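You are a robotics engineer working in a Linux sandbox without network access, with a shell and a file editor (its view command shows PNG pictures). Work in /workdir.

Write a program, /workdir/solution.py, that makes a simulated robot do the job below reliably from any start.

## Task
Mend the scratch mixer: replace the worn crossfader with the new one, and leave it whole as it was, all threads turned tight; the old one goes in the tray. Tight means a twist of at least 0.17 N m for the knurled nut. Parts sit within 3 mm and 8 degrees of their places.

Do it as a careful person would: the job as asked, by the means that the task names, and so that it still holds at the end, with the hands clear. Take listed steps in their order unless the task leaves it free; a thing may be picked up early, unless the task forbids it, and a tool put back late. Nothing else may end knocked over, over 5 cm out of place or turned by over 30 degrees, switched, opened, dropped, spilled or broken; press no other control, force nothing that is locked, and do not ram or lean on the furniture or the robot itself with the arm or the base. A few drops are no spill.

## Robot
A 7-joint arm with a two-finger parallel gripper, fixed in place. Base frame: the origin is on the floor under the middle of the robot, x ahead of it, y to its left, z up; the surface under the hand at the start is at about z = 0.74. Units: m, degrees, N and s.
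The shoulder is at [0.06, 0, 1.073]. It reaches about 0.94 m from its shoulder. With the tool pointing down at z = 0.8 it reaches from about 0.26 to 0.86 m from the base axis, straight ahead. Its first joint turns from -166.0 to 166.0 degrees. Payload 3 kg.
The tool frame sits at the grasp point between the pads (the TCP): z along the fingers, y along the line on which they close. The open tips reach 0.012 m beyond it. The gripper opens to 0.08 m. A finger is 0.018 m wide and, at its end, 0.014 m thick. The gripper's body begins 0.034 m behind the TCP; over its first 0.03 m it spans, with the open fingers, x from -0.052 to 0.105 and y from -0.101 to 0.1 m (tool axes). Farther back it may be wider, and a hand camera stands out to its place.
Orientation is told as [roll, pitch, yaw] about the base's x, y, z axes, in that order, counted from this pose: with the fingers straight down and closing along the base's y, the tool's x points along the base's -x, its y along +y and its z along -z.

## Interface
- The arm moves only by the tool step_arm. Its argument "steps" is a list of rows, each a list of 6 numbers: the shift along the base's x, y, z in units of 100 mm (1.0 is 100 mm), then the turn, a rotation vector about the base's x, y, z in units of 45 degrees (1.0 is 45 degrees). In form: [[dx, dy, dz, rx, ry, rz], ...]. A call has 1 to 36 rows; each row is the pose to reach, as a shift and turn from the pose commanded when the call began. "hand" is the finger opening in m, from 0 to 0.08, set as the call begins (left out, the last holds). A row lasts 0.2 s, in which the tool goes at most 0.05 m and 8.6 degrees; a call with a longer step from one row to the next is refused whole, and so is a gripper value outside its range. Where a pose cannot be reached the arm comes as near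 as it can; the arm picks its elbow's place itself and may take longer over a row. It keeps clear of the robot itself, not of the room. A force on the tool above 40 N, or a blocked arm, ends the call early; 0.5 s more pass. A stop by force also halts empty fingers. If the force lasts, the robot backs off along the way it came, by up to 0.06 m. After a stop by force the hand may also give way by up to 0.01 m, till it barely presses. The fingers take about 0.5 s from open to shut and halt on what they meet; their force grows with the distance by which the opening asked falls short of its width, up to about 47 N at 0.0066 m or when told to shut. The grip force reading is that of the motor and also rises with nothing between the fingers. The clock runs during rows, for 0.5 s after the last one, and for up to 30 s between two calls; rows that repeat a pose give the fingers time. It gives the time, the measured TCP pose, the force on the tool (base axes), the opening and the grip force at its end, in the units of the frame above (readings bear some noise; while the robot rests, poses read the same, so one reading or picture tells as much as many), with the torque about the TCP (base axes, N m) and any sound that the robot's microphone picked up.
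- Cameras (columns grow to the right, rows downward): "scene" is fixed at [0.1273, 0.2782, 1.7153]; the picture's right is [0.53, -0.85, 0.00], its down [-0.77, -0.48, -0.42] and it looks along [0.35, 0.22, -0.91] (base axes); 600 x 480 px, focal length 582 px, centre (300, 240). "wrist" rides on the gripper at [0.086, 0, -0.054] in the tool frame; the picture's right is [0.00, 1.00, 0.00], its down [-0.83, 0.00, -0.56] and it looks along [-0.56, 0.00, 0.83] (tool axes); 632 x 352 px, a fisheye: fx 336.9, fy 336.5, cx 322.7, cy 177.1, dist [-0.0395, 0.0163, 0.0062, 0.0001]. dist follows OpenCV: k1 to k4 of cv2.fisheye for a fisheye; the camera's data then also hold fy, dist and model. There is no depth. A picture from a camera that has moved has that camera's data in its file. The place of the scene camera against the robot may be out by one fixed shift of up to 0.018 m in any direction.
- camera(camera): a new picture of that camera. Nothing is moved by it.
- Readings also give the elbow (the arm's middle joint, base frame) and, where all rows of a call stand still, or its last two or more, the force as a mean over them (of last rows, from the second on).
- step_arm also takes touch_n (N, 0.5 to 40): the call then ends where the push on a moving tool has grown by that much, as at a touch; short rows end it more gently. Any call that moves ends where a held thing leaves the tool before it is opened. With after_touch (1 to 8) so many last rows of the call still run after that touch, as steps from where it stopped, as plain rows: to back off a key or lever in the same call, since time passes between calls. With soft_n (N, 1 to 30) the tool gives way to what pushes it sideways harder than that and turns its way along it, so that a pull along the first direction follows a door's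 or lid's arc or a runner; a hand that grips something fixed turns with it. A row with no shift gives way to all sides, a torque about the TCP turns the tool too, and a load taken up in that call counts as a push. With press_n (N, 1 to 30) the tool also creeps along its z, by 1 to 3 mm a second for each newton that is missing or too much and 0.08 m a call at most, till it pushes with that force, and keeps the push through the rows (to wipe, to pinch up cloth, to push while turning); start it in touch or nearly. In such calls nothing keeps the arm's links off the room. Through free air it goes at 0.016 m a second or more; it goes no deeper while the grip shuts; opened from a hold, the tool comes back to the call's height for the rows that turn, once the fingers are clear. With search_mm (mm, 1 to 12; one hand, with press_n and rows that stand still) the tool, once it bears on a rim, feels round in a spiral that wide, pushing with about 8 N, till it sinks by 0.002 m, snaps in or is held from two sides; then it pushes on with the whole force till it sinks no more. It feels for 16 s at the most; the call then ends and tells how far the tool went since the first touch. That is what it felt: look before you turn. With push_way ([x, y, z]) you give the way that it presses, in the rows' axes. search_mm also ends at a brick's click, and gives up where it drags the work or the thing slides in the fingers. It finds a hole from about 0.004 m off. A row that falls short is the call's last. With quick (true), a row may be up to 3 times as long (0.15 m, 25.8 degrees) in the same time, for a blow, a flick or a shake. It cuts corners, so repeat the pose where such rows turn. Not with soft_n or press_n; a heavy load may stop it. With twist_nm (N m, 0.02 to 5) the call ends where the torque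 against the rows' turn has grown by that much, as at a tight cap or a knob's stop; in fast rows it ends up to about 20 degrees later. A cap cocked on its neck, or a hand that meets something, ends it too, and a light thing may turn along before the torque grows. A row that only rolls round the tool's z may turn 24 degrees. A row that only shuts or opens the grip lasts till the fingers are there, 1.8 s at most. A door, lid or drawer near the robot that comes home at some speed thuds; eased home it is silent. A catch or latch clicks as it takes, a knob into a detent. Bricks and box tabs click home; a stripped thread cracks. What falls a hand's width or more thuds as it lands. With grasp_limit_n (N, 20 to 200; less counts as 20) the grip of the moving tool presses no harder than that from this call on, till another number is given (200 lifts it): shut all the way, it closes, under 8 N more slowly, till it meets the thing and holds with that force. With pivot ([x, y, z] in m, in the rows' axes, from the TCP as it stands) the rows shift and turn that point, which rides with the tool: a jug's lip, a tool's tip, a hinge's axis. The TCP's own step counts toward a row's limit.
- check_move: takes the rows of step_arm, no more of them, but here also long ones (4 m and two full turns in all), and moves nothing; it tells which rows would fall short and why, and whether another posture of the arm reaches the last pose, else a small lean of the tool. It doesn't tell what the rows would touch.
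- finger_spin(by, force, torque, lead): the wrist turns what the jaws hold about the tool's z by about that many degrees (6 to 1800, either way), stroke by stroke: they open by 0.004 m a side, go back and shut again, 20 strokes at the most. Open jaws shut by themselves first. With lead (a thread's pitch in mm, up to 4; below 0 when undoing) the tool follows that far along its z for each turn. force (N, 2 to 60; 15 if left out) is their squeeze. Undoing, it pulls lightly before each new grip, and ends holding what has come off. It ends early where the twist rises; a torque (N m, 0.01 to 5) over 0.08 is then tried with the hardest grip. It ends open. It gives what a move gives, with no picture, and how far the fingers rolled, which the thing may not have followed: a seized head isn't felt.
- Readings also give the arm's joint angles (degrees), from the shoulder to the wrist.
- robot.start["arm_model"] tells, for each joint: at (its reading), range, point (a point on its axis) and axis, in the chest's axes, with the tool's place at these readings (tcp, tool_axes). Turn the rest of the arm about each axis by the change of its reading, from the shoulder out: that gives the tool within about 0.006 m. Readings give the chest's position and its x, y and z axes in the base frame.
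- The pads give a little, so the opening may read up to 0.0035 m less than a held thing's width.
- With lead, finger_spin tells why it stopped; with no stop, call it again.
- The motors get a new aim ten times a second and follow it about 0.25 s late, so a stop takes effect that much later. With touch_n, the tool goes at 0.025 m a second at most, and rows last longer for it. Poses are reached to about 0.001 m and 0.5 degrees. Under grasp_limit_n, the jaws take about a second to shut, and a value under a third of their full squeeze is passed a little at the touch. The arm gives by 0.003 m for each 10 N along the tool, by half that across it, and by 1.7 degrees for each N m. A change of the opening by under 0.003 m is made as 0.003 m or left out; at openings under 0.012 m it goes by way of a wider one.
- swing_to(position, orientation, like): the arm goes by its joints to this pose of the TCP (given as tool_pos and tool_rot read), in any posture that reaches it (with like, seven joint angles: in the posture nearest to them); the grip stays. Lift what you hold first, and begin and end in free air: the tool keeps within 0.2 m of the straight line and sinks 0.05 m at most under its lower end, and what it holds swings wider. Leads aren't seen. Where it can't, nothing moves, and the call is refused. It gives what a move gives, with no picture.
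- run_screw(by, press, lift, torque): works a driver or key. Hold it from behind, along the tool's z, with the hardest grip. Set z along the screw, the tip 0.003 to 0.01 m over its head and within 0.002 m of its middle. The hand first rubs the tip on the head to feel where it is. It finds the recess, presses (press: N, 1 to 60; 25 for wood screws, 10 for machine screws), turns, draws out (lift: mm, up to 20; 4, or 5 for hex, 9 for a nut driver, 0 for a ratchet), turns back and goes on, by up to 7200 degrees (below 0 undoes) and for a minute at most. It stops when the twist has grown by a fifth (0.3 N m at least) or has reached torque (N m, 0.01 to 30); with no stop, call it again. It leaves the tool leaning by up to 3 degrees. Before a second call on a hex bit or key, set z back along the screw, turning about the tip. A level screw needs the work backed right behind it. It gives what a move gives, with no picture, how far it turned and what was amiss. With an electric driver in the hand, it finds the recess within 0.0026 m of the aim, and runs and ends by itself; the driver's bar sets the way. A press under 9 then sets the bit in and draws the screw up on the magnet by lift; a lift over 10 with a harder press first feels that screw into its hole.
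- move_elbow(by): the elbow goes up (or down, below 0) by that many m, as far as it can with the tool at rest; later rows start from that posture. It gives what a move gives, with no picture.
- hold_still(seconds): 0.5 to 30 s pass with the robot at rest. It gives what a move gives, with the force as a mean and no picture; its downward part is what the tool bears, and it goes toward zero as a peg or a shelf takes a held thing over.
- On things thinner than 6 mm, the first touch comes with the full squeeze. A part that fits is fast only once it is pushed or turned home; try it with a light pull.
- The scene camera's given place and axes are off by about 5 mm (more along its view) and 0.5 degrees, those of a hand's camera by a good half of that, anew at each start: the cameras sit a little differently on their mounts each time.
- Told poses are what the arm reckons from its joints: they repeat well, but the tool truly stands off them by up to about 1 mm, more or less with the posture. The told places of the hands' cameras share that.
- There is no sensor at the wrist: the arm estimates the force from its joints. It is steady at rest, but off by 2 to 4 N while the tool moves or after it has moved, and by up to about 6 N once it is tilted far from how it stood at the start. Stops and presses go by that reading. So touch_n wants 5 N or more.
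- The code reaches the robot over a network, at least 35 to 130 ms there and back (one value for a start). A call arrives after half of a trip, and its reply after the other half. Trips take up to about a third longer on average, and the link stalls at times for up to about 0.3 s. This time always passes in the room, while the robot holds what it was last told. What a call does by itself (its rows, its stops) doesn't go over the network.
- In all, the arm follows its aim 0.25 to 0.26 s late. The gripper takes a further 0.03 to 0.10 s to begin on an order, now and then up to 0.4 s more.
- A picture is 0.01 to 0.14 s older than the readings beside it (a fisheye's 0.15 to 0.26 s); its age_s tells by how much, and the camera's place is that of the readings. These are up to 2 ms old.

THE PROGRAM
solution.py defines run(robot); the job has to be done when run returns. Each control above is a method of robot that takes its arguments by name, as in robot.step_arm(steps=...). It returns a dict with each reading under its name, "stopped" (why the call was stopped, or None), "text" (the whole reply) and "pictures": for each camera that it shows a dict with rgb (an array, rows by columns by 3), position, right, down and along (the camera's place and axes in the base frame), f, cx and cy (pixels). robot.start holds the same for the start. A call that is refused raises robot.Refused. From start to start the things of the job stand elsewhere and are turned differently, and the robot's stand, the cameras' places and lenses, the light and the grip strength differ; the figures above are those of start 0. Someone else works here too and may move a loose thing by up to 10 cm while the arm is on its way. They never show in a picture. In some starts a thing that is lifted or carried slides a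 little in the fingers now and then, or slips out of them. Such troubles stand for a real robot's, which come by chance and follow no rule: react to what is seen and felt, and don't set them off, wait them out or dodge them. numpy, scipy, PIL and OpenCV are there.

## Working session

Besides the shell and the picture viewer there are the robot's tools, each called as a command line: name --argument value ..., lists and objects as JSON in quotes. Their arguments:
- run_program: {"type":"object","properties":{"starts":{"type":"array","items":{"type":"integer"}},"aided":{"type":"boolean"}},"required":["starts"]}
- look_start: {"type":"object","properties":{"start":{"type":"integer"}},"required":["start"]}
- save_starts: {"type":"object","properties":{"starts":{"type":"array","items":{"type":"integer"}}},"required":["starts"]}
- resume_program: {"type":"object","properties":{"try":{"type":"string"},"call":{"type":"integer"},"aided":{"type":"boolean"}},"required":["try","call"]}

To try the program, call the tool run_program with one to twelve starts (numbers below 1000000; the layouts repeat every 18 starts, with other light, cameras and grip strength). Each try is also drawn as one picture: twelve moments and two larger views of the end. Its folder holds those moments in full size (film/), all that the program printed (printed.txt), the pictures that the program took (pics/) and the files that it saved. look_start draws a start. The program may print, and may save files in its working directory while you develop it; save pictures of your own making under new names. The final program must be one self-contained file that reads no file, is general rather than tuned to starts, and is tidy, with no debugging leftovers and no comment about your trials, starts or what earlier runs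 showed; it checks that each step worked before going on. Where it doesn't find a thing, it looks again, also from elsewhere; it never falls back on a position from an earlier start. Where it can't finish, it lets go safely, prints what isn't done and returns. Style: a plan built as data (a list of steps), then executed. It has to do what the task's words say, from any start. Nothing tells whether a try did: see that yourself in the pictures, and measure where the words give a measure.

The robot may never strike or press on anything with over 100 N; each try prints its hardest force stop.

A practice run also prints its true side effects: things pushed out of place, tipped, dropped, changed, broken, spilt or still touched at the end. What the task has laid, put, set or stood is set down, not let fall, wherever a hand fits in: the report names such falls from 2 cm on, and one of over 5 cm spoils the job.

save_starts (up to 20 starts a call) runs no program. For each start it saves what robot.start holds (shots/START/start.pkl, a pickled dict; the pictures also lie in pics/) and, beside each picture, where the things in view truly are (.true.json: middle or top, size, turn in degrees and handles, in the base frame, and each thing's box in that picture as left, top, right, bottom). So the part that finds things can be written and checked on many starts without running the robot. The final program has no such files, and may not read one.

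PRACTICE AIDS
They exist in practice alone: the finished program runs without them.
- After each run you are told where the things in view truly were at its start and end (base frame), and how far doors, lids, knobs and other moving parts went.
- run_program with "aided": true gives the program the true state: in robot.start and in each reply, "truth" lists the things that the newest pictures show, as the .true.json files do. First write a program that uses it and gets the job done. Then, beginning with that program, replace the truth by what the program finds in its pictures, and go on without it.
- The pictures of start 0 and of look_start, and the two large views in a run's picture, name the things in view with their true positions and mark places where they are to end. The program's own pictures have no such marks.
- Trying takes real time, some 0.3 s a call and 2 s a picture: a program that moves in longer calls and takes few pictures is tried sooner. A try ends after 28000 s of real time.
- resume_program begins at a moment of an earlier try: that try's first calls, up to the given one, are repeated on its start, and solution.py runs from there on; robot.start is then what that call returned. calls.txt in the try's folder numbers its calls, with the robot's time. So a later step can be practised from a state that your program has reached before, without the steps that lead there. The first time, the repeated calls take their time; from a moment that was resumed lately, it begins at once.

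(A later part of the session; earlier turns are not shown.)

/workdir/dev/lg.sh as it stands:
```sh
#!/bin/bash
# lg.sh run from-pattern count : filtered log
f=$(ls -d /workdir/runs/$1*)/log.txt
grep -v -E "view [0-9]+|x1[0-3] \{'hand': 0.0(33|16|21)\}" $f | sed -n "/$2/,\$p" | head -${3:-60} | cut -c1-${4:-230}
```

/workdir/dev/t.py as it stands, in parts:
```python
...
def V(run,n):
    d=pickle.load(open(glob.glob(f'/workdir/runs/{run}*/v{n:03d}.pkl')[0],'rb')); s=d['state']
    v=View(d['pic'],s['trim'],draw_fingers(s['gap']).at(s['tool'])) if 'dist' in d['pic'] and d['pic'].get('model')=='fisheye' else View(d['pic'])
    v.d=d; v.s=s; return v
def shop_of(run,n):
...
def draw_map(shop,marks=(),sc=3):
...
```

run_program --starts '[0,1,2,3,5,6,7,8,9,10,11,12]' --aided true

```text
start 0: the program ran to its end; ended at 600 s after 341 calls; force stops 1, the hardest at 40 N; side effects: none; picture: runs/017_start0/film.png
truly, at the start (base frame, m): scratch mixer middle [0.443, 0.406, 0.781], turned -101.0 degrees; fader cover middle [0.369, 0.42, 0.804], turned -101.0 degrees; fader cap middle [0.369, 0.42, 0.824], turned -101.0 degrees; new crossfader middle [0.658, 0.228, 0.751], turned 13.0 degrees; knurled nut middle [0.378, 0.47, 0.82], turned -101.0 degrees; knurled nut middle [0.359, 0.37, 0.82], turned -101.0 degrees; worn crossfader middle [0.369, 0.42, 0.805], turned -101.0 degrees; scrap tray top [0.471, 0.618, 0.744], turned -100.0 degrees; speaker driver middle [0.435, -0.01, 0.748], turned -90.0 degrees; grille cap middle [0.53, -0.01, 0.75], turned -90.0 degrees; spare part holder middle [0.485, 0.21, 0.747], turned -90.0 degrees; felt ring middle [0.435, -0.09, 0.749], turned -90.0 degrees; scratch mixer channel two gain knob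 middle [0.512, 0.328, 0.803], turned to 0.0 degrees (shut -140.0, open 140.0); scratch mixer channel two fader middle [0.465, 0.361, 0.801], slid to 0.036 (shut 0.0, open 0.045); ear pad middle [0.625, -0.015, 0.749], turned -90.0 degrees; ear cup middle [0.555, -0.141, 0.753], turned -90.0 degrees
truly, at the end (base frame, m): scratch mixer middle [0.444, 0.404, 0.781], turned -100.0 degrees; fader cover middle [0.37, 0.419, 0.804], turned -100.0 degrees; fader cap middle [0.369, 0.418, 0.823], turned -100.0 degrees; new crossfader middle [0.369, 0.418, 0.805], turned -100.0 degrees; knurled nut middle [0.379, 0.468, 0.82], turned -150.0 degrees; knurled nut middle [0.36, 0.368, 0.82], turned -156.0 degrees; worn crossfader middle [0.458, 0.593, 0.759], turned -57.0 degrees; scrap tray top [0.472, 0.618, 0.744], turned -100.0 degrees; scratch mixer channel two fader middle [0.466, 0.36, 0.801], slid to 0.036 (shut 0.0, open 0.045); scratch mixer channel two gain knob middle [0.513, 0.327, 0.803], turned to 0.0 degrees (shut -140.0, open 140.0); scratch mixer channel one fader middle [0.48, 0.438, 0.801], slid to 0.036 (shut 0.0, open 0.045); spare part holder middle [0.485, 0.21, 0.747], turned -90.0 degrees; scratch mixer channel one gain knob middle [0.536, 0.452, 0.803], turned to 0.0 degrees (shut -140.0, open 140.0)
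truly, parts that move: scratch mixer channel two gain knob turns from -140 (shut) to 140 (open) degrees: 0 at the start, 0 to 0 on the way, 0 at the end; scratch mixer channel two fader slides from 0 (shut) to 45 (open) mm: 36 at the start, 36 to 36 on the way, 36 at the end; scratch mixer channel one fader slides from 0 (shut) to 45 (open) mm: 36 at the start, 36 to 36 on the way, 36 at the end; scratch mixer channel one gain knob turns from -140 (shut) to 140 (open) degrees: 0 at the start, 0 to 0 on the way, 0 at the end
Done: the new fader is in, the mixer is whole and the worn fader is in the tray.
t=600 calls=341 cpu=17

start 1: the program ran to its end; ended at 622 s after 342 calls; force stops 0; side effects: none; picture: runs/017_start1/film.png
truly, at the start (base frame, m): scratch mixer middle [0.652, 0.472, 0.781], turned -85.0 degrees; fader cover middle [0.576, 0.466, 0.804], turned -85.0 degrees; fader cap middle [0.576, 0.466, 0.824], turned -85.0 degrees; new crossfader middle [0.725, 0.285, 0.751], turned -24.0 degrees; knurled nut middle [0.572, 0.517, 0.82], turned -85.0 degrees; knurled nut middle [0.581, 0.415, 0.82], turned -85.0 degrees; worn crossfader middle [0.576, 0.466, 0.805], turned -85.0 degrees; scrap tray top [0.52, 0.67, 0.744], turned -83.0 degrees; scratch mixer channel two fader middle [0.685, 0.435, 0.801], slid to 0.036 (shut 0.0, open 0.045); scratch mixer channel one fader middle [0.678, 0.515, 0.801], slid to 0.036 (shut 0.0, open 0.045); spare part holder middle [0.585, 0.26, 0.747], turned -90.0 degrees; tray middle [0.52, 0.67, 0.752], turned -83.0 degrees
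truly, at the end (base frame, m): scratch mixer middle [0.648, 0.472, 0.781], turned -86.0 degrees; fader cover middle [0.572, 0.468, 0.804], turned -86.0 degrees; fader cap middle [0.572, 0.467, 0.823], turned -86.0 degrees; new crossfader middle [0.573, 0.467, 0.805], turned -86.0 degrees; knurled nut middle [0.569, 0.518, 0.82], turned -125.0 degrees; knurled nut middle [0.576, 0.416, 0.82], turned -121.0 degrees; worn crossfader middle [0.516, 0.655, 0.759], turned -125.0 degrees; scrap tray top [0.52, 0.671, 0.744], turned -83.0 degrees; spare part holder middle [0.585, 0.26, 0.747], turned -90.0 degrees
truly, parts that move: scratch mixer channel two fader slides from 0 (shut) to 45 (open) mm: 36 at the start, 36 to 36 on the way, 36 at the end; scratch mixer channel one fader slides from 0 (shut) to 45 (open) mm: 36 at the start, 36 to 36 on the way, 36 at the end; scratch mixer channel one gain knob turns from -140 (shut) to 140 (open) degrees: 0 at the start, 0 to 0 on the way, -0 at the end; scratch mixer channel two gain knob turns from -140 (shut) to 140 (open) degrees: 0 at the start, 0 to 0 on the way, -0 at the end
Done: the new fader is in, the mixer is whole and the worn fader is in the tray.
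t=622 calls=342 cpu=17

start 2: the program ran to its end; ended at 591 s after 341 calls; force stops 0; side effects: none; picture: runs/017_start2/film.png
truly, at the start (base frame, m): scratch mixer middle [0.687, 0.442, 0.781], turned -96.0 degrees; fader cover middle [0.612, 0.451, 0.804], turned -96.0 degrees; fader cap middle [0.612, 0.451, 0.824], turned -96.0 degrees; new crossfader middle [0.465, 0.373, 0.751], turned 172.0 degrees; knurled nut middle [0.617, 0.501, 0.82], turned -96.0 degrees; knurled nut middle [0.606, 0.4, 0.82], turned -96.0 degrees; worn crossfader middle [0.612, 0.451, 0.805], turned -96.0 degrees; scrap tray top [0.578, 0.636, 0.744], turned -96.0 degrees
truly, at the end (base frame, m): scratch mixer middle [0.687, 0.442, 0.781], turned -96.0 degrees; fader cover middle [0.611, 0.45, 0.804], turned -96.0 degrees; fader cap middle [0.611, 0.45, 0.823], turned -96.0 degrees; new crossfader middle [0.611, 0.45, 0.805], turned -96.0 degrees; knurled nut middle [0.616, 0.501, 0.82], turned -162.0 degrees; knurled nut middle [0.605, 0.399, 0.82], turned -145.0 degrees; worn crossfader middle [0.563, 0.64, 0.755], turned -136.0 degrees; scrap tray top [0.578, 0.636, 0.744], turned -96.0 degrees; spare part holder middle [0.585, 0.26, 0.747], turned -90.0 degrees; speaker driver middle [0.535, 0.04, 0.748], turned -90.0 degrees
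truly, parts that move: scratch mixer channel two fader slides from 0 (shut) to 45 (open) mm: 36 at the start, 36 to 36 on the way, 36 at the end; scratch mixer channel one fader slides from 0 (shut) to 45 (open) mm: 36 at the start, 36 to 36 on the way, 36 at the end; scratch mixer channel two gain knob turns from -140 (shut) to 140 (open) degrees: 0 at the start, 0 to 0 on the way, 0 at the end; scratch mixer channel one gain knob turns from -140 (shut) to 140 (open) degrees: 0 at the start, 0 to 0 on the way, 0 at the end
Done: the new fader is in, the mixer is whole and the worn fader is in the tray.
t=591 calls=341 cpu=16

start 3: the program ran to its end; ended at 660 s after 332 calls; force stops 0; side effects: none; picture: runs/017_start3/film.png
truly, at the start (base frame, m): scratch mixer middle [0.68, 0.472, 0.781], turned -88.0 degrees; fader cover middle [0.604, 0.47, 0.804], turned -88.0 degrees; fader cap middle [0.604, 0.47, 0.824], turned -88.0 degrees; new crossfader middle [0.472, 0.348, 0.751], turned -81.0 degrees; knurled nut middle [0.602, 0.52, 0.82], turned -88.0 degrees; knurled nut middle [0.605, 0.419, 0.82], turned -88.0 degrees; worn crossfader middle [0.604, 0.47, 0.805], turned -88.0 degrees; scrap tray top [0.542, 0.658, 0.744], turned -88.0 degrees
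truly, at the end (base frame, m): scratch mixer middle [0.678, 0.473, 0.781], turned -88.0 degrees; fader cover middle [0.603, 0.471, 0.804], turned -88.0 degrees; fader cap middle [0.603, 0.471, 0.823], turned -88.0 degrees; new crossfader middle [0.602, 0.47, 0.805], turned -88.0 degrees; knurled nut middle [0.601, 0.521, 0.82], turned -136.0 degrees; knurled nut middle [0.604, 0.419, 0.82], turned -135.0 degrees; worn crossfader middle [0.546, 0.645, 0.759], turned -135.0 degrees; scrap tray top [0.543, 0.658, 0.744], turned -88.0 degrees; spare part holder middle [0.585, 0.26, 0.747], turned -90.0 degrees
truly, parts that move: scratch mixer channel two fader slides from 0 (shut) to 45 (open) mm: 36 at the start, 36 to 36 on the way, 36 at the end; scratch mixer channel one fader slides from 0 (shut) to 45 (open) mm: 36 at the start, 36 to 36 on the way, 36 at the end; scratch mixer channel two gain knob turns from -140 (shut) to 140 (open) degrees: 0 at the start, 0 to 0 on the way, -0 at the end; scratch mixer channel one gain knob turns from -140 (shut) to 140 (open) degrees: 0 at the start, 0 to 0 on the way, -0 at the end
Done: the new fader is in, the mixer is whole and the worn fader is in the tray.
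t=660 calls=332 cpu=18

start 5: the program ran to its end; ended at 595 s after 341 calls; force stops 0; side effects: none; picture: runs/017_start5/film.png
truly, at the start (base frame, m): scratch mixer middle [0.583, 0.288, 0.781], turned -89.0 degrees; fader cover middle [0.507, 0.286, 0.804], turned -89.0 degrees; fader cap middle [0.507, 0.286, 0.824], turned -89.0 degrees; new crossfader middle [0.486, 0.094, 0.751], turned 109.0 degrees; knurled nut middle [0.506, 0.337, 0.82], turned -89.0 degrees; knurled nut middle [0.508, 0.235, 0.82], turned -89.0 degrees; worn crossfader middle [0.507, 0.286, 0.805], turned -89.0 degrees; scrap tray top [0.59, 0.522, 0.744], turned -90.0 degrees; scratch mixer channel two fader middle [0.613, 0.249, 0.801], slid to 0.036 (shut 0.0, open 0.045); spare part holder middle [0.585, 0.11, 0.747], turned -90.0 degrees; scratch mixer channel one fader middle [0.611, 0.329, 0.801], slid to 0.036 (shut 0.0, open 0.045); scratch mixer channel two gain knob middle [0.666, 0.226, 0.803], turned to 0.0 degrees (shut -140.0, open 140.0); scratch mixer channel one gain knob middle [0.663, 0.354, 0.803], turned to 0.0 degrees (shut -140.0, open 140.0); speaker driver middle [0.535, -0.11, 0.748], turned -90.0 degrees
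truly, at the end (base frame, m): scratch mixer middle [0.579, 0.287, 0.781], turned -88.0 degrees; fader cover middle [0.504, 0.285, 0.804], turned -88.0 degrees; fader cap middle [0.504, 0.285, 0.823], turned -89.0 degrees; new crossfader middle [0.503, 0.285, 0.805], turned -88.0 degrees; knurled nut middle [0.502, 0.336, 0.82], turned -125.0 degrees; knurled nut middle [0.505, 0.234, 0.82], turned -103.0 degrees; worn crossfader middle [0.59, 0.522, 0.759], turned -128.0 degrees; scrap tray top [0.59, 0.523, 0.744], turned -90.0 degrees; scratch mixer channel two fader middle [0.61, 0.248, 0.801], slid to 0.036 (shut 0.0, open 0.045); scratch mixer channel one fader middle [0.608, 0.328, 0.801], slid to 0.036 (shut 0.0, open 0.045); spare part holder middle [0.585, 0.11, 0.747], turned -90.0 degrees; scratch mixer channel two gain knob middle [0.663, 0.225, 0.803], turned to -0.0 degrees (shut -140.0, open 140.0)
truly, parts that move: scratch mixer channel two fader slides from 0 (shut) to 45 (open) mm: 36 at the start, 36 to 36 on the way, 36 at the end; scratch mixer channel one fader slides from 0 (shut) to 45 (open) mm: 36 at the start, 36 to 36 on the way, 36 at the end; scratch mixer channel two gain knob turns from -140 (shut) to 140 (open) degrees: 0 at the start, 0 to 0 on the way, -0 at the end; scratch mixer channel one gain knob turns from -140 (shut) to 140 (open) degrees: 0 at the start, 0 to 0 on the way, -0 at the end
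Done: the new fader is in, the mixer is whole and the worn fader is in the tray.
t=595 calls=341 cpu=17

start 6: the program ran to its end; ended at 621 s after 350 calls; force stops 0; side effects: none; picture: runs/017_start6/film.png
truly, at the start (base frame, m): scratch mixer middle [0.514, 0.431, 0.781], turned -87.0 degrees; fader cover middle [0.438, 0.427, 0.804], turned -87.0 degrees; fader cap middle [0.438, 0.427, 0.824], turned -87.0 degrees; new crossfader middle [0.623, 0.198, 0.751], turned 41.0 degrees; knurled nut middle [0.435, 0.478, 0.82], turned -87.0 degrees; knurled nut middle [0.44, 0.376, 0.82], turned -87.0 degrees; worn crossfader middle [0.438, 0.427, 0.805], turned -87.0 degrees; scrap tray top [0.535, 0.631, 0.744], turned -82.0 degrees; scratch mixer channel two fader middle [0.545, 0.393, 0.801], slid to 0.036 (shut 0.0, open 0.045); scratch mixer channel one fader middle [0.541, 0.473, 0.801], slid to 0.036 (shut 0.0, open 0.045); scratch mixer channel two gain knob middle [0.599, 0.371, 0.803], turned to 0.0 degrees (shut -140.0, open 140.0); spare part holder middle [0.535, 0.26, 0.747], turned -90.0 degrees; scratch mixer channel one gain knob middle [0.592, 0.499, 0.803], turned to 0.0 degrees (shut -140.0, open 140.0); speaker driver middle [0.485, 0.04, 0.748], turned -90.0 degrees
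truly, at the end (base frame, m): scratch mixer middle [0.513, 0.43, 0.781], turned -87.0 degrees; fader cover middle [0.437, 0.425, 0.804], turned -87.0 degrees; fader cap middle [0.437, 0.426, 0.824], turned -87.0 degrees; new crossfader middle [0.437, 0.426, 0.805], turned -87.0 degrees; knurled nut middle [0.434, 0.477, 0.82], turned -151.0 degrees; knurled nut middle [0.439, 0.375, 0.82], turned -116.0 degrees; worn crossfader middle [0.538, 0.621, 0.764], turned -120.0 degrees; scrap tray top [0.535, 0.631, 0.744], turned -82.0 degrees; scratch mixer channel two fader middle [0.544, 0.391, 0.801], slid to 0.036 (shut 0.0, open 0.045); spare part holder middle [0.535, 0.26, 0.747], turned -90.0 degrees; scratch mixer channel one fader middle [0.54, 0.471, 0.801], slid to 0.036 (shut 0.0, open 0.045); scratch mixer channel two gain knob middle [0.598, 0.37, 0.803], turned to -0.0 degrees (shut -140.0, open 140.0)
truly, parts that move: scratch mixer channel two fader slides from 0 (shut) to 45 (open) mm: 36 at the start, 36 to 36 on the way, 36 at the end; scratch mixer channel one fader slides from 0 (shut) to 45 (open) mm: 36 at the start, 36 to 36 on the way, 36 at the end; scratch mixer channel two gain knob turns from -140 (shut) to 140 (open) degrees: 0 at the start, 0 to 0 on the way, -0 at the end; scratch mixer channel one gain knob turns from -140 (shut) to 140 (open) degrees: 0 at the start, 0 to 0 on the way, -0 at the end
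put the cover back: the cover is no longer where it was
Done: the new fader is in, the mixer is whole and the worn fader is in the tray.
t=621 calls=350 cpu=17

start 7: the program ran to its end; ended at 917 s after 407 calls; force stops 0; side effects: none; picture: runs/017_start7/film.png
truly, at the start (base frame, m): scratch mixer middle [0.657, 0.383, 0.781], turned -85.0 degrees; fader cover middle [0.581, 0.376, 0.804], turned -85.0 degrees; fader cap middle [0.581, 0.376, 0.824], turned -85.0 degrees; new crossfader middle [0.674, 0.088, 0.751], turned -74.0 degrees; knurled nut middle [0.576, 0.427, 0.82], turned -85.0 degrees; knurled nut middle [0.586, 0.325, 0.82], turned -85.0 degrees; worn crossfader middle [0.581, 0.376, 0.805], turned -85.0 degrees; scrap tray top [0.628, 0.59, 0.744], turned -83.0 degrees; spare part holder middle [0.585, 0.21, 0.747], turned -90.0 degrees; speaker driver middle [0.535, -0.01, 0.748], turned -90.0 degrees; scratch mixer channel two fader middle [0.69, 0.346, 0.801], slid to 0.036 (shut 0.0, open 0.045); grille cap middle [0.63, -0.01, 0.75], turned -90.0 degrees; scratch mixer channel two gain knob middle [0.745, 0.327, 0.803], turned to 0.0 degrees (shut -140.0, open 140.0); felt ring middle [0.535, -0.09, 0.749], turned -90.0 degrees; scratch mixer channel one fader middle [0.682, 0.426, 0.801], slid to 0.036 (shut 0.0, open 0.045); ear pad middle [0.725, -0.015, 0.749], turned -90.0 degrees
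truly, at the end (base frame, m): scratch mixer middle [0.655, 0.383, 0.781], turned -85.0 degrees; fader cover middle [0.58, 0.376, 0.804], turned -85.0 degrees; fader cap middle [0.579, 0.376, 0.824], turned -84.0 degrees; new crossfader middle [0.579, 0.376, 0.805], turned -85.0 degrees; knurled nut middle [0.574, 0.427, 0.82], turned 173.0 degrees; knurled nut middle [0.584, 0.325, 0.82], turned -108.0 degrees; worn crossfader middle [0.623, 0.586, 0.759], turned -119.0 degrees; scrap tray top [0.628, 0.59, 0.744], turned -83.0 degrees; spare part holder middle [0.585, 0.21, 0.747], turned -90.0 degrees
truly, parts that move: scratch mixer channel two fader slides from 0 (shut) to 45 (open) mm: 36 at the start, 36 to 36 on the way, 36 at the end; scratch mixer channel two gain knob turns from -140 (shut) to 140 (open) degrees: 0 at the start, 0 to 0 on the way, -0 at the end; scratch mixer channel one fader slides from 0 (shut) to 45 (open) mm: 36 at the start, 36 to 36 on the way, 36 at the end; scratch mixer channel one gain knob turns from -140 (shut) to 140 (open) degrees: 0 at the start, 0 to 0 on the way, -0 at the end
do the left nut up tight: the left nut does not get tight
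Done: the new fader is in, the mixer is whole and the worn fader is in the tray.
t=917 calls=407 cpu=17

start 8: the program ran to its end; ended at 707 s after 355 calls; force stops 0; side effects: none; picture: runs/017_start8/film.png
truly, at the start (base frame, m): scratch mixer middle [0.672, 0.458, 0.781], turned -95.0 degrees; fader cover middle [0.596, 0.464, 0.804], turned -95.0 degrees; fader cap middle [0.596, 0.464, 0.824], turned -95.0 degrees; new crossfader middle [0.578, 0.275, 0.751], turned 170.0 degrees; knurled nut middle [0.6, 0.515, 0.82], turned -95.0 degrees; knurled nut middle [0.592, 0.413, 0.82], turned -95.0 degrees; worn crossfader middle [0.596, 0.464, 0.805], turned -95.0 degrees; scrap tray top [0.555, 0.661, 0.744], turned -90.0 degrees; scratch mixer channel two fader middle [0.698, 0.416, 0.801], slid to 0.036 (shut 0.0, open 0.045); spare part holder middle [0.685, 0.26, 0.747], turned -90.0 degrees
truly, at the end (base frame, m): scratch mixer middle [0.669, 0.457, 0.781], turned -94.0 degrees; fader cover middle [0.593, 0.462, 0.804], turned -94.0 degrees; fader cap middle [0.593, 0.462, 0.823], turned -94.0 degrees; new crossfader middle [0.593, 0.462, 0.805], turned -94.0 degrees; knurled nut middle [0.596, 0.513, 0.82], turned -145.0 degrees; knurled nut middle [0.589, 0.411, 0.82], turned -144.0 degrees; worn crossfader middle [0.553, 0.649, 0.759], turned -31.0 degrees; scrap tray top [0.555, 0.662, 0.744], turned -90.0 degrees
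truly, parts that move: scratch mixer channel two fader slides from 0 (shut) to 45 (open) mm: 36 at the start, 36 to 36 on the way, 36 at the end; scratch mixer channel one fader slides from 0 (shut) to 45 (open) mm: 36 at the start, 36 to 36 on the way, 36 at the end; scratch mixer channel two gain knob turns from -140 (shut) to 140 (open) degrees: 0 at the start, 0 to 0 on the way, 0 at the end; scratch mixer channel one gain knob turns from -140 (shut) to 140 (open) degrees: 0 at the start, 0 to 0 on the way, 0 at the end
stand the new fader on its pins' end: the new fader slipped out of the fingers
Done: the new fader is in, the mixer is whole and the worn fader is in the tray.
t=706 calls=355 cpu=16

start 9: the program ran to its end; ended at 697 s after 343 calls; force stops 0; side effects: none; picture: runs/017_start9/film.png
truly, at the start (base frame, m): scratch mixer middle [0.623, 0.301, 0.781], turned -110.0 degrees; fader cover middle [0.551, 0.327, 0.804], turned -110.0 degrees; fader cap middle [0.551, 0.327, 0.824], turned -110.0 degrees; new crossfader middle [0.737, 0.008, 0.751], turned -70.0 degrees; knurled nut middle [0.569, 0.375, 0.82], turned -110.0 degrees; knurled nut middle [0.534, 0.279, 0.82], turned -110.0 degrees; worn crossfader middle [0.551, 0.327, 0.805], turned -110.0 degrees; scrap tray top [0.663, 0.53, 0.744], turned -97.0 degrees
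truly, at the end (base frame, m): scratch mixer middle [0.62, 0.301, 0.781], turned -110.0 degrees; fader cover middle [0.549, 0.328, 0.804], turned -110.0 degrees; fader cap middle [0.549, 0.327, 0.823], turned -110.0 degrees; new crossfader middle [0.549, 0.327, 0.805], turned -110.0 degrees; knurled nut middle [0.566, 0.375, 0.82], turned -167.0 degrees; knurled nut middle [0.531, 0.279, 0.82], turned -175.0 degrees; worn crossfader middle [0.661, 0.512, 0.764], turned -135.0 degrees; scrap tray top [0.663, 0.53, 0.744], turned -97.0 degrees; scratch mixer channel two fader middle [0.634, 0.253, 0.801], slid to 0.036 (shut 0.0, open 0.045); scratch mixer channel two gain knob middle [0.675, 0.213, 0.803], turned to -0.0 degrees (shut -140.0, open 140.0)
truly, parts that move: scratch mixer channel one fader slides from 0 (shut) to 45 (open) mm: 36 at the start, 36 to 36 on the way, 36 at the end; scratch mixer channel two fader slides from 0 (shut) to 45 (open) mm: 36 at the start, 36 to 36 on the way, 36 at the end; scratch mixer channel one gain knob turns from -140 (shut) to 140 (open) degrees: 0 at the start, 0 to 0 on the way, -0 at the end; scratch mixer channel two gain knob turns from -140 (shut) to 140 (open) degrees: 0 at the start, 0 to 0 on the way, -0 at the end
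Done: the new fader is in, the mixer is whole and the worn fader is in the tray.
t=696 calls=343 cpu=16

start 10: the program ran to its end; ended at 602 s after 359 calls; force stops 1, the hardest at 40 N; side effects: none; picture: runs/017_start10/film.png
truly, at the start (base frame, m): scratch mixer middle [0.73, -0.12, 0.781], turned -134.0 degrees; fader cover middle [0.674, -0.068, 0.804], turned -134.0 degrees; fader cap middle [0.674, -0.068, 0.824], turned -134.0 degrees; new crossfader middle [0.636, -0.324, 0.751], turned 162.0 degrees; knurled nut middle [0.71, -0.031, 0.82], turned -134.0 degrees; knurled nut middle [0.639, -0.105, 0.82], turned -134.0 degrees; worn crossfader middle [0.674, -0.068, 0.805], turned -134.0 degrees; scrap tray top [0.82, 0.049, 0.744], turned -128.0 degrees; spare part holder middle [0.562, -0.194, 0.747], turned -135.0 degrees; scratch mixer channel two fader middle [0.723, -0.17, 0.801], slid to 0.036 (shut 0.0, open 0.045); scratch mixer channel one fader middle [0.778, -0.112, 0.801], slid to 0.036 (shut 0.0, open 0.045); scratch mixer channel two gain knob middle [0.745, -0.223, 0.803], turned to 0.0 degrees (shut -140.0, open 140.0); tray middle [0.82, 0.049, 0.752], turned -128.0 degrees; scratch mixer channel one gain knob middle [0.833, -0.13, 0.803], turned to 0.0 degrees (shut -140.0, open 140.0)
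truly, at the end (base frame, m): scratch mixer middle [0.728, -0.12, 0.781], turned -134.0 degrees; fader cover middle [0.674, -0.067, 0.804], turned -134.0 degrees; fader cap middle [0.674, -0.067, 0.823], turned -134.0 degrees; new crossfader middle [0.674, -0.067, 0.805], turned -134.0 degrees; knurled nut middle [0.709, -0.03, 0.82], turned 171.0 degrees; knurled nut middle [0.638, -0.104, 0.82], turned -167.0 degrees; worn crossfader middle [0.82, 0.049, 0.764], turned -90.0 degrees; scrap tray top [0.82, 0.049, 0.744], turned -128.0 degrees; spare part holder middle [0.562, -0.194, 0.747], turned -135.0 degrees; speaker driver middle [0.371, -0.315, 0.748], turned -135.0 degrees
truly, parts that move: scratch mixer channel two fader slides from 0 (shut) to 45 (open) mm: 36 at the start, 36 to 36 on the way, 36 at the end; scratch mixer channel one fader slides from 0 (shut) to 45 (open) mm: 36 at the start, 36 to 36 on the way, 36 at the end; scratch mixer channel two gain knob turns from -140 (shut) to 140 (open) degrees: 0 at the start, 0 to 0 on the way, 0 at the end; scratch mixer channel one gain knob turns from -140 (shut) to 140 (open) degrees: 0 at the start, 0 to 0 on the way, 0 at the end
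put the cover back: the fingers met something on their way to the cover
Done: the new fader is in, the mixer is whole and the worn fader is in the tray.
t=602 calls=359 cpu=17

start 11: the program ran to its end; ended at 660 s after 375 calls; force stops 0; side effects: none; picture: runs/017_start11/film.png
truly, at the start (base frame, m): scratch mixer middle [0.594, 0.395, 0.781], turned -97.0 degrees; fader cover middle [0.519, 0.405, 0.804], turned -97.0 degrees; fader cap middle [0.519, 0.405, 0.824], turned -97.0 degrees; new crossfader middle [0.724, 0.216, 0.751], turned 178.0 degrees; knurled nut middle [0.526, 0.456, 0.82], turned -97.0 degrees; knurled nut middle [0.512, 0.355, 0.82], turned -97.0 degrees; worn crossfader middle [0.519, 0.405, 0.805], turned -97.0 degrees; scrap tray top [0.618, 0.605, 0.744], turned -99.0 degrees; speaker driver middle [0.585, -0.01, 0.748], turned -90.0 degrees; felt ring middle [0.585, -0.09, 0.749], turned -90.0 degrees; spare part holder middle [0.635, 0.21, 0.747], turned -90.0 degrees; grille cap middle [0.68, -0.01, 0.75], turned -90.0 degrees
truly, at the end (base frame, m): scratch mixer middle [0.593, 0.395, 0.781], turned -98.0 degrees; fader cover middle [0.518, 0.405, 0.804], turned -98.0 degrees; fader cap middle [0.518, 0.405, 0.824], turned -98.0 degrees; new crossfader middle [0.517, 0.405, 0.805], turned -98.0 degrees; knurled nut middle [0.524, 0.456, 0.82], turned -153.0 degrees; knurled nut middle [0.511, 0.355, 0.82], turned -133.0 degrees; worn crossfader middle [0.618, 0.588, 0.764], turned 45.0 degrees; scrap tray top [0.619, 0.606, 0.744], turned -99.0 degrees; scratch mixer channel two fader middle [0.617, 0.352, 0.801], slid to 0.036 (shut 0.0, open 0.045)
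truly, parts that move: scratch mixer channel one fader slides from 0 (shut) to 45 (open) mm: 36 at the start, 36 to 36 on the way, 36 at the end; scratch mixer channel two fader slides from 0 (shut) to 45 (open) mm: 36 at the start, 36 to 36 on the way, 36 at the end; scratch mixer channel one gain knob turns from -140 (shut) to 140 (open) degrees: 0 at the start, 0 to 0 on the way, 0 at the end; scratch mixer channel two gain knob turns from -140 (shut) to 140 (open) degrees: 0 at the start, 0 to 0 on the way, 0 at the end
stand the new fader on its pins' end: the fingers met something on their way to the new fader
put the cover back: the cover is no longer where it was
Done: the new fader is in, the mixer is whole and the worn fader is in the tray.
t=660 calls=375 cpu=17

start 12: the program ran to its end; ended at 232 s after 152 calls; force stops 0; side effects: none; picture: runs/017_start12/film.png
truly, at the start (base frame, m): scratch mixer middle [0.474, 0.456, 0.781], turned -76.0 degrees; fader cover middle [0.4, 0.438, 0.804], turned -76.0 degrees; fader cap middle [0.4, 0.438, 0.824], turned -76.0 degrees; new crossfader middle [0.393, 0.242, 0.751], turned -145.0 degrees; knurled nut middle [0.388, 0.488, 0.82], turned -76.0 degrees; knurled nut middle [0.412, 0.388, 0.82], turned -76.0 degrees; worn crossfader middle [0.4, 0.438, 0.805], turned -76.0 degrees; scrap tray top [0.502, 0.661, 0.744], turned -88.0 degrees; grille cap middle [0.53, 0.04, 0.75], turned -90.0 degrees; ear pad middle [0.625, 0.035, 0.749], turned -90.0 degrees; speaker driver middle [0.435, 0.04, 0.748], turned -90.0 degrees; ear cup middle [0.555, -0.091, 0.753], turned -90.0 degrees; felt ring middle [0.435, -0.04, 0.749], turned -90.0 degrees; spare part holder middle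 [0.485, 0.26, 0.747], turned -90.0 degrees; leaflet middle [0.824, -0.13, 0.873], turned -90.0 degrees; handle stem middle [0.476, -0.278, 0.757], turned -25.0 degrees
truly, at the end (base frame, m): scratch mixer middle [0.473, 0.455, 0.781], turned -76.0 degrees; fader cover middle [0.399, 0.437, 0.804], turned -76.0 degrees; fader cap middle [0.44, 0.145, 0.749], turned -30.0 degrees; new crossfader middle [0.419, -0.075, 0.751], turned 180.0 degrees; knurled nut middle [0.387, 0.487, 0.82], turned -76.0 degrees; knurled nut middle [0.58, 0.205, 0.748], turned -91.0 degrees; worn crossfader middle [0.399, 0.437, 0.805], turned -76.0 degrees; scrap tray top [0.502, 0.661, 0.744], turned -88.0 degrees; felt ring middle [0.439, -0.03, 0.749], turned -94.0 degrees; speaker driver middle [0.435, 0.04, 0.748], turned -90.0 degrees; ear cup middle [0.555, -0.091, 0.753], turned -90.0 degrees; grille cap middle [0.53, 0.04, 0.75], turned -90.0 degrees; foam grip middle [0.42, -0.28, 0.76], turned -177.0 degrees; handle stem middle [0.476, -0.278, 0.757], turned -25.0 degrees; end cap middle [0.364, -0.28, 0.76], turned -90.0 degrees; handle parts holder middle [0.42, -0.28, 0.748], turned -90.0 degrees
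truly, parts that move: scratch mixer channel two fader slides from 0 (shut) to 45 (open) mm: 36 at the start, 36 to 36 on the way, 36 at the end; scratch mixer channel one fader slides from 0 (shut) to 45 (open) mm: 36 at the start, 36 to 36 on the way, 36 at the end; scratch mixer channel two gain knob turns from -140 (shut) to 140 (open) degrees: 0 at the start, 0 to 0 on the way, -0 at the end; scratch mixer channel one gain knob turns from -140 (shut) to 140 (open) degrees: 0 at the start, 0 to 0 on the way, -0 at the end
stand the new fader on its pins' end: the fingers met something on their way to the new fader
stand the new fader on its pins' end: the fingers met something on their way to the new fader
stand the new fader on its pins' end: the fingers met something on their way to the new fader
stand the new fader on its pins' end: the fingers met something on their way to the new fader
stand the new fader on its pins' end: the fingers met something on their way to the new fader
stand the new fader on its pins' end: the fingers met something on their way to the new fader
Not done: stand the new fader on its pins' end; undo the left nut; lift off the cover; put the worn fader in the tray; plug in the new fader; put the cover back; do the left nut up tight; do the right nut up tight; push the cap on; take the hand away
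t=232 calls=152 cpu=13
```

```bash
cd /workdir && for s in 0 10; do echo "--- $s"; grep -n -B4 -A3 -E "40 N|above" runs/017_start$s/log.txt | cut -c1-260 | head -24; done; echo; dev/lg.sh 017_start12 "stand the new" 42 250
```

```text
--- 0
204-[168  284.8]    x17  [613.6, 151.1, 809.3] [0.1, 0.0, 44.9] F [1.5, 0.8, -0.9] gap 39.5 
205-[169  284.8]    view 33 wrist
206-[169  284.8] in hand cover [0.86, 0.75, 0.75] off [ 0.4  0.  -0.1] [0. 0. 0.] TRUE d=[0.3, 0.8, 0.4] yaw -135.0 tilt 0
207-[170  285.8]    x2  [614.3, 151.1, 780.4] [0.0, -0.1, 44.9] F [0.8, 2.4, -1.1] gap 39.5 
208:[171  287.7]    x7 {'touch_n': 7} [614.0, 151.3, 754.7] [0.1, 0.0, 44.9] F [0.2, -0.5, 0.1] gap 39.5 stops so far: 1, the hardest at 40 N / stopped in row 7: the force on the tool passed its limit at 40 N (the readings are from after the stop); the command
209:[172  289.1]    x1 {'hand': 0.06} [613.9, 151.2, 754.6] [0.1, 0.0, 44.9] F [-0.1, -0.2, -0.1] gap 60.5 stops so far: 1, the hardest at 40 N
210:[173  290.6]    x5  [613.9, 151.1, 809.3] [0.1, 0.0, 44.9] F [-0.1, 1.1, -1.0] gap 60.5 stops so far: 1, the hardest at 40 N
211-[174  290.6]    view 34 wrist
212-[174  290.6] shows cover True 0.84 (614.2 151.1 740.0 yaw -135.1 tilt 0.1) TRUE d=[0.2, 1.0, 0.0] yaw -135.0 tilt 0
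213-[174  290.6] ===== put the worn fader in the tray
214:[175  293.4]    x11 {'hand': 0.07} [368.6, 422.0, 864.9] [0.0, 0.0, 79.2] F [1.2, 0.6, -0.6] gap 70.3 stops so far: 1, the hardest at 40 N
215-[176  293.4]    view 35 wrist
216-[176  293.4] mixer 0.85 (368.8 421.9 740.0 yaw -101.1 tilt 0.0) TRUE d=[0.4, 0.3, 0.5] yaw -101.0 tilt 0
217-[176  293.4] standoff worn fader 0.5 [0.81, 0.81, 0.81] TRUE d=[-0.2, 0.9, 0.1] yaw -101.0 tilt 0
218:[177  294.5]    x2 {'hand': 0.04} [368.7, 421.4, 843.9] [0.1, 0.0, 79.1] F [-1.1, 1.7, 0.0] gap 40.3 stops so far: 1, the hardest at 40 N
219:[178  296.5]    x7 {'touch_n': 7} [368.9, 422.1, 809.1] [0.1, 0.0, 79.1] F [1.3, 0.4, -1.0] gap 40.3 stops so far: 1, the hardest at 40 N
220:[179  297.4]    x1 {'hand': 0} [368.7, 422.0, 809.2] [0.0, 0.0, 78.8] F [1.3, 0.2, -1.2] gap 21.3 stops so far: 1, the hardest at 40 N
221:[180  298.8]    x4 {'touch_n': 31} [368.9, 421.6, 827.0] [0.1, 0.0, 78.8] F [-0.2, 1.3, -2.5] gap 21.3 heard: pop / stops so far: 1, the hardest at 40 N
222:[181  299.9]    x3  [368.6, 421.6, 847.1] [0.1, 0.0, 78.8] F [-1.2, 2.2, -3.1] gap 21.3 stops so far: 1, the hardest at 40 N
223-[182  299.9] chose cost 0.10 (best 0.10) (432.7 570.6 865.0 yaw -82.2 tilt 180.0) wind 0
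224:[183  302.3]    x9  [432.5, 571.2, 864.6] [-0.1, 0.1, 97.6] F [1.5, 1.4, 0.2] gap 21.0 stops so far: 1, the hardest at 40 N
225-[184  302.3]    view 36 wrist
226-[184  302.3] in hand worn fader [0.81, 0.75, 0.74] off [0.1 0.  0.2] [0. 0. 0.] TRUE d=[-0.5, 0.1, -0.5] yaw -82.0 tilt 1
227-[184  302.3] shows tray True 0.51 (470.4 618.4 740.0 yaw 80.7 tilt 0.0) TRUE d=[-0.6, 0.4, 8.5] yaw -100.0 tilt None
--- 10
352-[281  440.8]    x12 {'hand': 0.033} [709.3, -31.6, 826.6] [0.6, -0.5, 167.5] F [-0.6, -2.6, -3.0] gap 32.4 
353-[282  443.8]    x12 {'hand': 0.022} [709.6, -31.0, 826.5] [0.8, -0.6, -83.1] F [0.7, 0.6, -0.8] gap 24.0 
354-[283  447.1]    x12 {'hand': 0.033} [709.7, -31.3, 826.5] [1.0, -0.3, 167.8] F [0.8, -2.4, -0.8] gap 32.9 
355-[284  450.3]    x12 {'hand': 0.022} [709.6, -31.3, 826.1] [0.4, -0.6, -82.7] F [-1.0, -3.3, -1.6] gap 24.6 
356:[285  452.0]    x7 {'hand': 0.033} [709.1, -31.0, 826.1] [0.3, -0.5, -24.2] F [-1.4, -2.9, -0.8] gap 32.7 stops so far: 1, the hardest at 40 N / stopped in row 6: the force on the tool passed its limit at 40 N (the readings are from after the stop); the co
357:[286  453.4]    x4  [708.9, -30.0, 856.2] [0.4, -0.6, -24.3] F [-0.6, -1.4, -1.1] gap 32.4 stops so far: 1, the hardest at 40 N
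358:[287  455.3]    x7 {'hand': 0.07} [711.0, -29.2, 867.9] [0.0, -0.1, 46.4] F [-0.3, -4.2, -1.3] gap 70.5 stops so far: 1, the hardest at 40 N
359-[288  455.3]    view 54 wrist
360-[288  455.3] mixer 0.78 (674.8 -67.5 740.0 yaw -133.9 tilt 0.0) TRUE d=[0.6, -0.2, 0.5] yaw -134.0 tilt 0
361:[289  456.4]    x2 {'hand': 0.04} [710.3, -30.4, 863.1] [0.0, -0.1, 45.8] F [1.2, -0.7, -1.9] gap 40.5 stops so far: 1, the hardest at 40 N
362:[290  458.5]    x8 {'touch_n': 7} [710.3, -30.8, 828.2] [0.0, -0.1, 45.8] F [0.8, -3.1, -2.2] gap 40.5 stops so far: 1, the hardest at 40 N
363:[291  459.4]    x1 {'hand': 0} [710.2, -30.8, 828.2] [0.0, -0.1, 45.8] F [0.2, -2.9, -1.9] gap 24.0 stops so far: 1, the hardest at 40 N
364:[292  472.3]    finger_spin {'by': 360, 'force': 25, 'torque': 0.26, 'lead': 0.8} [710.4, -30.9, 828.1] [0.0, 0.0, 20.5] F [1.6, -2.0, -1.7] gap 37.8 stops so far: 1, the hardest at 40 N / fingers rolled: 23.0 / strokes: 2 / stopped: the twist at the wrist
365:[293  473.7]    x4  [710.0, -31.2, 857.8] [0.0, 0.0, 20.5] F [-0.1, -3.3, -2.3] gap 37.8 stops so far: 1, the hardest at 40 N
366:[294  475.2]    x5 {'hand': 0.07} [710.0, -30.8, 868.4] [-0.1, 0.1, 46.2] F [0.8, -1.9, -0.6] gap 69.9 stops so far: 1, the hardest at 40 N
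367-[295  475.2]    view 55 wrist
368-[295  475.2] mixer 0.78 (674.9 -67.4 740.0 yaw -133.8 tilt 0.0) TRUE d=[0.8, -0.0, 0.5] yaw -134.0 tilt 0
369-[295  475.2] standoff left nut 0.0 [0.84, 0.84, 0.28] TRUE d=[1.2, 0.4, 0.5] yaw 171.0 tilt 0
370-[295  475.2] ===== do the right nut up tight
371-[296  475.2] chose cost 0.01 (best 0.01) (448.9 -151.5 865.0 yaw -153.6 tilt 180.0) wind 0
372:[297  477.5]    x7 {'hand': 0.08} [448.6, -151.1, 864.9] [0.1, -0.4, 26.3] F [0.7, -4.3, -2.7] gap 79.9 stops so far: 1, the hardest at 40 N
373-[298  477.5]    view 56 wrist
374-[298  477.5] shows right nut True 0.75 (448.5 -151.7 740.0 yaw -128.1 tilt 0.2) TRUE d=[0.5, -0.7, -0.5] yaw -129.0 tilt 0
375-[299  477.5] chose cost 0.01 (best 0.01) (448.5 -151.7 755.0 yaw -128.1 tilt 179.8) wind 26

[ 81  146.9] ===== stand the new fader on its pins' end
[ 82  146.9] chose cost 0.03 (best 0.03) (392.9 242.4 865.0 yaw -103.3 tilt 180.0) wind 0
[ 83  149.2]    x7 {'hand': 0.08} [392.7, 242.0, 865.0] [0.0, 0.0, 76.7] F [-0.3, -1.5, -0.4] gap 79.6 
[ 84  149.2] shows new fader True 0.69 (398.9 233.9 751.0 yaw -144.6 tilt 90.0) TRUE d=[0.1, 0.2, 0.0] yaw -145.0 tilt 90
[ 85  149.2] chose cost 0.09 (best 0.09) (394.9 239.6 766.0 yaw -144.6 tilt 180.0) wind -41
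[ 86  151.4]    x6 {'hand': 0.04} [394.8, 239.6, 820.9] [-0.1, -0.1, 35.4] F [0.6, -0.8, -0.1] gap 39.6 
[ 87  151.4] shows new fader True 0.79 (398.5 233.9 751.0 yaw -144.6 tilt 90.0) TRUE d=[-0.4, 0.2, 0.0] yaw -145.0 tilt 90
[ 88  152.6]    x2 {'hand': 0.04} [394.9, 240.1, 800.7] [-0.1, -0.1, 35.5] F [0.2, -0.7, 0.6] gap 39.6 
[ 89  154.6]    x7 {'touch_n': 7} [394.8, 239.5, 766.6] [-0.1, -0.1, 35.5] F [-0.5, 0.8, -0.3] gap 39.6 
[ 90  155.7]    x1 {'hand': 0} [394.7, 239.5, 766.4] [-0.1, -0.2, 35.5] F [-0.6, 0.7, -0.2] gap 13.2 
[ 91  157.3]    x5  [394.3, 239.2, 820.9] [-0.1, -0.1, 35.5] F [-0.7, -1.2, -0.9] gap 13.2 
[ 92  157.3] chose cost 0.59 (best 0.59) (419.8 -73.8 757.0 yaw -90.0 tilt 128.0) wind 55
[ 93  162.2]    x18  [420.4, -78.5, 821.4] [0.3, 0.0, 0.2] F [-0.8, -0.3, -1.0] gap 13.2 
[ 94  162.2] in hand new fader [0.79, 0.8, 0.74] off [-0.8  0.1  1.7] [ 0.7  1.1 -0.2] TRUE d=[1.2, -0.2, -1.4] yaw -180.0 tilt 90
[ 95  163.3]    x2  [417.7, -78.4, 792.8] [0.8, -1.3, -0.3] F [-0.7, -1.0, 0.2] gap 13.2 
[ 96  165.4]    x7 {'touch_n': 7} [418.8, -77.8, 766.7] [0.8, -1.3, -0.3] F [-0.6, -1.2, -0.3] gap 13.2 stopped in row 7: TOUCH
[ 97  166.4]    x1 {'hand': 0.04} [418.6, -77.8, 766.4] [0.8, -1.3, -0.3] F [-0.7, -1.0, 0.1] gap 40.0 
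[ 98  168.1]    x5  [418.6, -77.8, 822.0] [0.8, -1.3, -0.3] F [-0.9, -0.9, 0.3] gap 40.0 
[ 99  168.1] chose cost 0.06 (best 0.06) (420.0 -74.4 865.0 yaw -145.0 tilt 180.0) wind 0
[100  170.0]    x6 {'hand': 0.08} [420.4, -74.1, 865.2] [0.0, 0.0, 35.0] F [0.0, -1.5, -0.6] gap 80.0 
[101  170.0] shows new fader True 0.72 (418.9 -85.0 751.0 yaw 179.8 tilt 89.9) TRUE d=[-0.0, 0.1, 0.0] yaw 180.0 tilt 90
[103  172.8]    x9 {'hand': 0.08} [418.6, -73.7, 812.0] [-0.4, 52.1, 89.5] F [-0.8, -1.5, 0.7] gap 80.0 
[104  172.8] shows new fader True 0.84 (418.3 -85.0 751.0 yaw -180.0 tilt 89.9) TRUE d=[-0.7, 0.1, 0.0] yaw 180.0 tilt 90
[105  173.9]    x2 {'hand': 0.08} [418.3, -73.8, 792.1] [-0.4, 52.0, 89.4] F [-1.4, -1.3, 0.5] gap 80.0 
[106  176.3]    x8 {'touch_n': 7} [418.0, -73.9, 762.2] [-0.3, 52.0, 90.0] F [0.1, -0.2, -0.6] gap 80.0 stopped in row 8: TOUCH
[106  176.3] !!!!! SETBACK the fingers met something on their way to the new fader
[107  178.5]    x8  [418.2, -74.0, 865.3] [-0.3, 52.0, 90.0] F [0.0, -1.1, -0.2] gap 80.0 
[108  178.5] chose cost 0.06 (best 0.06) (418.3 -74.9 865.0 yaw -145.1 tilt 180.0) wind 0
[109  180.6]    x7 {'hand': 0.08} [418.1, -74.8, 865.3] [-0.2, -0.2, 35.1] F [-1.2, 0.0, -0.2] gap 80.0 
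[110  180.6] shows new fader True 0.72 (418.8 -84.7 751.0 yaw 180.0 tilt 89.9) TRUE d=[-0.2, 0.4, 0.0] yaw 180.0 tilt 90
[112  183.4]    x9 {'hand': 0.08} [419.2, -74.1, 812.1] [-0.4, 52.0, 90.0] F [0.1, -0.8, 0.1] gap 80.0 
[113  183.4] shows new fader True 0.79 (418.5 -85.1 751.0 yaw -179.9 tilt 89.9) TRUE d=[-0.5, -0.0, 0.0] yaw 180.0 tilt 90
[114  184.6]    x2 {'hand': 0.08} [418.2, -74.1, 791.9] [-0.4, 52.0, 89.9] F [0.1, -1.2, 0.1] gap 80.0 
[115  186.8]    x7 {'touch_n': 7} [418.9, -73.9, 761.7] [-0.4, 51.8, 90.0] F [-1.1, -0.9, -0.4] gap 80.0 stopped in row 7: TOUCH
[115  186.8] !!!!! SETBACK the fingers met something on their way to the new fader
[116  189.0]    x8  [418.9, -73.9, 865.4] [-0.4, 51.8, 89.6] F [-0.5, -0.4, -0.6] gap 80.0 
[117  189.0] chose cost 0.06 (best 0.06) (418.5 -75.0 865.0 yaw -145.2 tilt 180.0) wind 0
[118  191.2]    x7 {'hand': 0.08} [419.0, -74.8, 865.0] [-0.1, 0.1, 34.6] F [-1.2, 0.1, 0.1] gap 80.0 
[119  191.2] shows new fader True 0.73 (419.1 -84.6 751.0 yaw -180.0 tilt 89.9) TRUE d=[0.0, 0.5, 0.0] yaw 180.0 tilt 90
[121  193.9]    x9 {'hand': 0.08} [419.2, -73.7, 811.9] [-0.1, 52.0, 89.9] F [-0.3, -0.4, 0.1] gap 80.0 
[122  193.9] shows new fader True 0.80 (417.8 -84.5 751.0 yaw -179.9 tilt 89.9) TRUE d=[-1.2, 0.6, 0.0] yaw 180.0 tilt 90
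[123  195.1]    x2 {'hand': 0.08} [418.2, -73.2, 792.6] [-0.1, 51.9, 89.9] F [0.3, -1.4, 0.1] gap 80.0 
```

```bash
cd /workdir && for s in 0 1 2 3 5 6 7 8 9 10 11; do echo "--- $s"; grep -E "finger_spin" runs/017_start$s/log.txt | sed -E "s/finger_spin \{[^}]*\}//; s/\[[0-9. ,-]+\] \[[0-9. ,-]+\] F \[[^]]*\]//" | cut -c1-200; done
```

```text
--- 0
[274  460.9]      gap 37.8 stops so far: 1, the hardest at 40 N / fingers rolled: 52.0 / strokes: 2 / stopped: the twist at the wrist rose to the torque asked for
[318  574.0]      gap 37.8 stops so far: 1, the hardest at 40 N / fingers rolled: 174.0 / strokes: 4 / stopped: the twist at the wrist rose to the torque asked for
--- 1
[274  487.7]      gap 37.8 fingers rolled: 360.0 / strokes: 7
[275  498.9]      gap 37.8 fingers rolled: 1.0 / strokes: 2 / stopped: the twist at the wrist rose to the torque asked for
[319  596.7]      gap 37.8 fingers rolled: 1.0 / strokes: 2 / stopped: the twist at the wrist rose to the torque asked for
--- 2
[274  464.8]      gap 37.8 fingers rolled: 2.0 / strokes: 2 / stopped: the twist at the wrist rose to the torque asked for
[318  563.9]      gap 37.8 fingers rolled: 17.0 / strokes: 2 / stopped: the twist at the wrist rose to the torque asked for
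--- 3
[263  514.6]      gap 37.8 fingers rolled: 302.0 / strokes: 10
[264  527.9]      gap 37.8 fingers rolled: 30.0 / strokes: 2 / stopped: the twist at the wrist rose to the torque asked for
[309  632.4]      gap 38.0 fingers rolled: 2.0 / strokes: 2 / stopped: the twist at the wrist rose to the torque asked for
--- 5
[274  467.1]      gap 38.0 fingers rolled: 1.0 / strokes: 2 / stopped: the twist at the wrist rose to the torque asked for
[318  568.8]      gap 38.0 fingers rolled: 2.0 / strokes: 2 / stopped: the twist at the wrist rose to the torque asked for
--- 6
[282  489.1]      gap 37.7 fingers rolled: 272.0 / strokes: 4 / stopped: the twist at the wrist rose to the torque asked for
[327  595.8]      gap 37.7 fingers rolled: 21.0 / strokes: 2 / stopped: the twist at the wrist rose to the torque asked for
--- 7
[274  511.0]      gap 38.4 fingers rolled: 360.0 / strokes: 9
[275  551.1]      gap 38.4 fingers rolled: 360.0 / strokes: 6
[276  591.6]      gap 38.4 fingers rolled: 360.0 / strokes: 5
[277  623.2]      gap 38.4 fingers rolled: 360.0 / strokes: 4
[340  790.8]      gap 37.6 fingers rolled: 37.0 / strokes: 2 / stopped: the twist at the wrist rose to the torque asked for
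[384  891.6]      gap 38.0 fingers rolled: 17.0 / strokes: 2 / stopped: the twist at the wrist rose to the torque asked for
--- 8
[286  532.3]      gap 38.0 fingers rolled: 360.0 / strokes: 8
[287  567.0]      gap 37.8 fingers rolled: 177.0 / strokes: 5 / stopped: the twist at the wrist rose to the torque asked for
[332  678.7]      gap 37.8 fingers rolled: 18.0 / strokes: 2 / stopped: the twist at the wrist rose to the torque asked for
--- 9
[274  493.0]      gap 37.9 fingers rolled: 21.0 / strokes: 2 / stopped: the twist at the wrist rose to the torque asked for
[318  625.7]      gap 37.9 fingers rolled: 360.0 / strokes: 7
[319  662.3]      gap 37.9 fingers rolled: 206.0 / strokes: 4 / stopped: the twist at the wrist rose to the torque asked for
--- 10
[292  472.3]      gap 37.8 stops so far: 1, the hardest at 40 N / fingers rolled: 23.0 / strokes: 2 / stopped: the twist at the wrist rose to the torque asked for
[336  575.1]      gap 38.1 stops so far: 1, the hardest at 40 N / fingers rolled: 99.0 / strokes: 3 / stopped: the twist at the wrist rose to the torque asked for
--- 11
[308  514.7]      gap 38.1 fingers rolled: 174.0 / strokes: 4 / stopped: the twist at the wrist rose to the torque asked for
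[352  635.5]      gap 37.8 fingers rolled: 206.0 / strokes: 5 / stopped: the twist at the wrist rose to the torque asked for
```

```bash
cd /workdir && grep -n "view" runs/017_start12/log.txt | sed -n '14,26p' | tr '\n' ' '; cat > /tmp/t4.py <<'EOF'
exec(open('/workdir/dev/t.py').read())
shop,v=shop_of('017_start12',22)
m=draw_map(shop)
def im(n):
    v=V('017_start12',n); a=(v.rgb-2); return (a*(200/np.percentile(a,99))).clip(0,255).astype(np.uint8)[...,::-1]
a=np.vstack([im(9),im(22)]); m=cv2.resize(m,None,fx=a.shape[0]/m.shape[0]*.6,fy=a.shape[0]/m.shape[0]*.6); m=cv2.copyMakeBorder(m,0,a.shape[0]-m.shape[0],0,0,0)
cv2.imwrite('/tmp/a.png',np.hstack([a,m]))
for t in V('017_start12',9).d['truth']: print(t['name'],t.get('centre'),t.get('size'))
EOF
python3 /tmp/t4.py
```

```text
37:[ 29   37.0]    view 14 wrist 41:[ 31   38.9]    view 15 wrist 51:[ 39   49.9]    view 16 wrist 57:[ 44   55.8]    view 17 wrist 61:[ 46   58.5]    view 18 wrist 93:[ 76  141.1]    view 19 wrist 99:[ 81  146.9]    view 20 wrist 104:[ 84  149.2]    view 21 wrist 108:[ 87  151.4]    view 22 wrist 116:[ 94  162.2]    view 23 wrist 124:[101  170.0]    view 24 wrist 127:[104  172.8]    view 25 wrist 135:[110  180.6]    view 26 wrist scratch mixer [0.474, 0.456, 0.781] [0.19, 0.22, 0.083]
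fader cover [0.4, 0.438, 0.804] [0.126, 0.04, 0.018]
fader cap [0.4, 0.438, 0.824] [0.015, 0.024, 0.017]
new crossfader [0.393, 0.242, 0.751] [0.074, 0.022, 0.04]
knurled nut [0.388, 0.488, 0.82] [0.024, 0.024, 0.015]
knurled nut [0.412, 0.388, 0.82] [0.024, 0.024, 0.015]
worn crossfader [0.4, 0.438, 0.805] [0.074, 0.022, 0.04]
scrap tray None [0.124, 0.094]
speaker driver [0.435, 0.04, 0.748] [0.041, 0.041, 0.017]
felt ring [0.435, -0.04, 0.749] [0.033, 0.033, 0.018]
grille cap [0.53, 0.04, 0.75] [0.059, 0.059, 0.021]
ear cup [0.555, -0.091, 0.753] [0.079, 0.058, 0.027]
ear pad [0.625, 0.035, 0.749] [0.058, 0.058, 0.018]
spare part holder [0.485, 0.26, 0.747] [0.1, 0.045, 0.014]
foam grip [0.42, -0.28, 0.76] [0.023, 0.023, 0.082]
end cap [0.364, -0.28, 0.76] [0.024, 0.024, 0.02]
```

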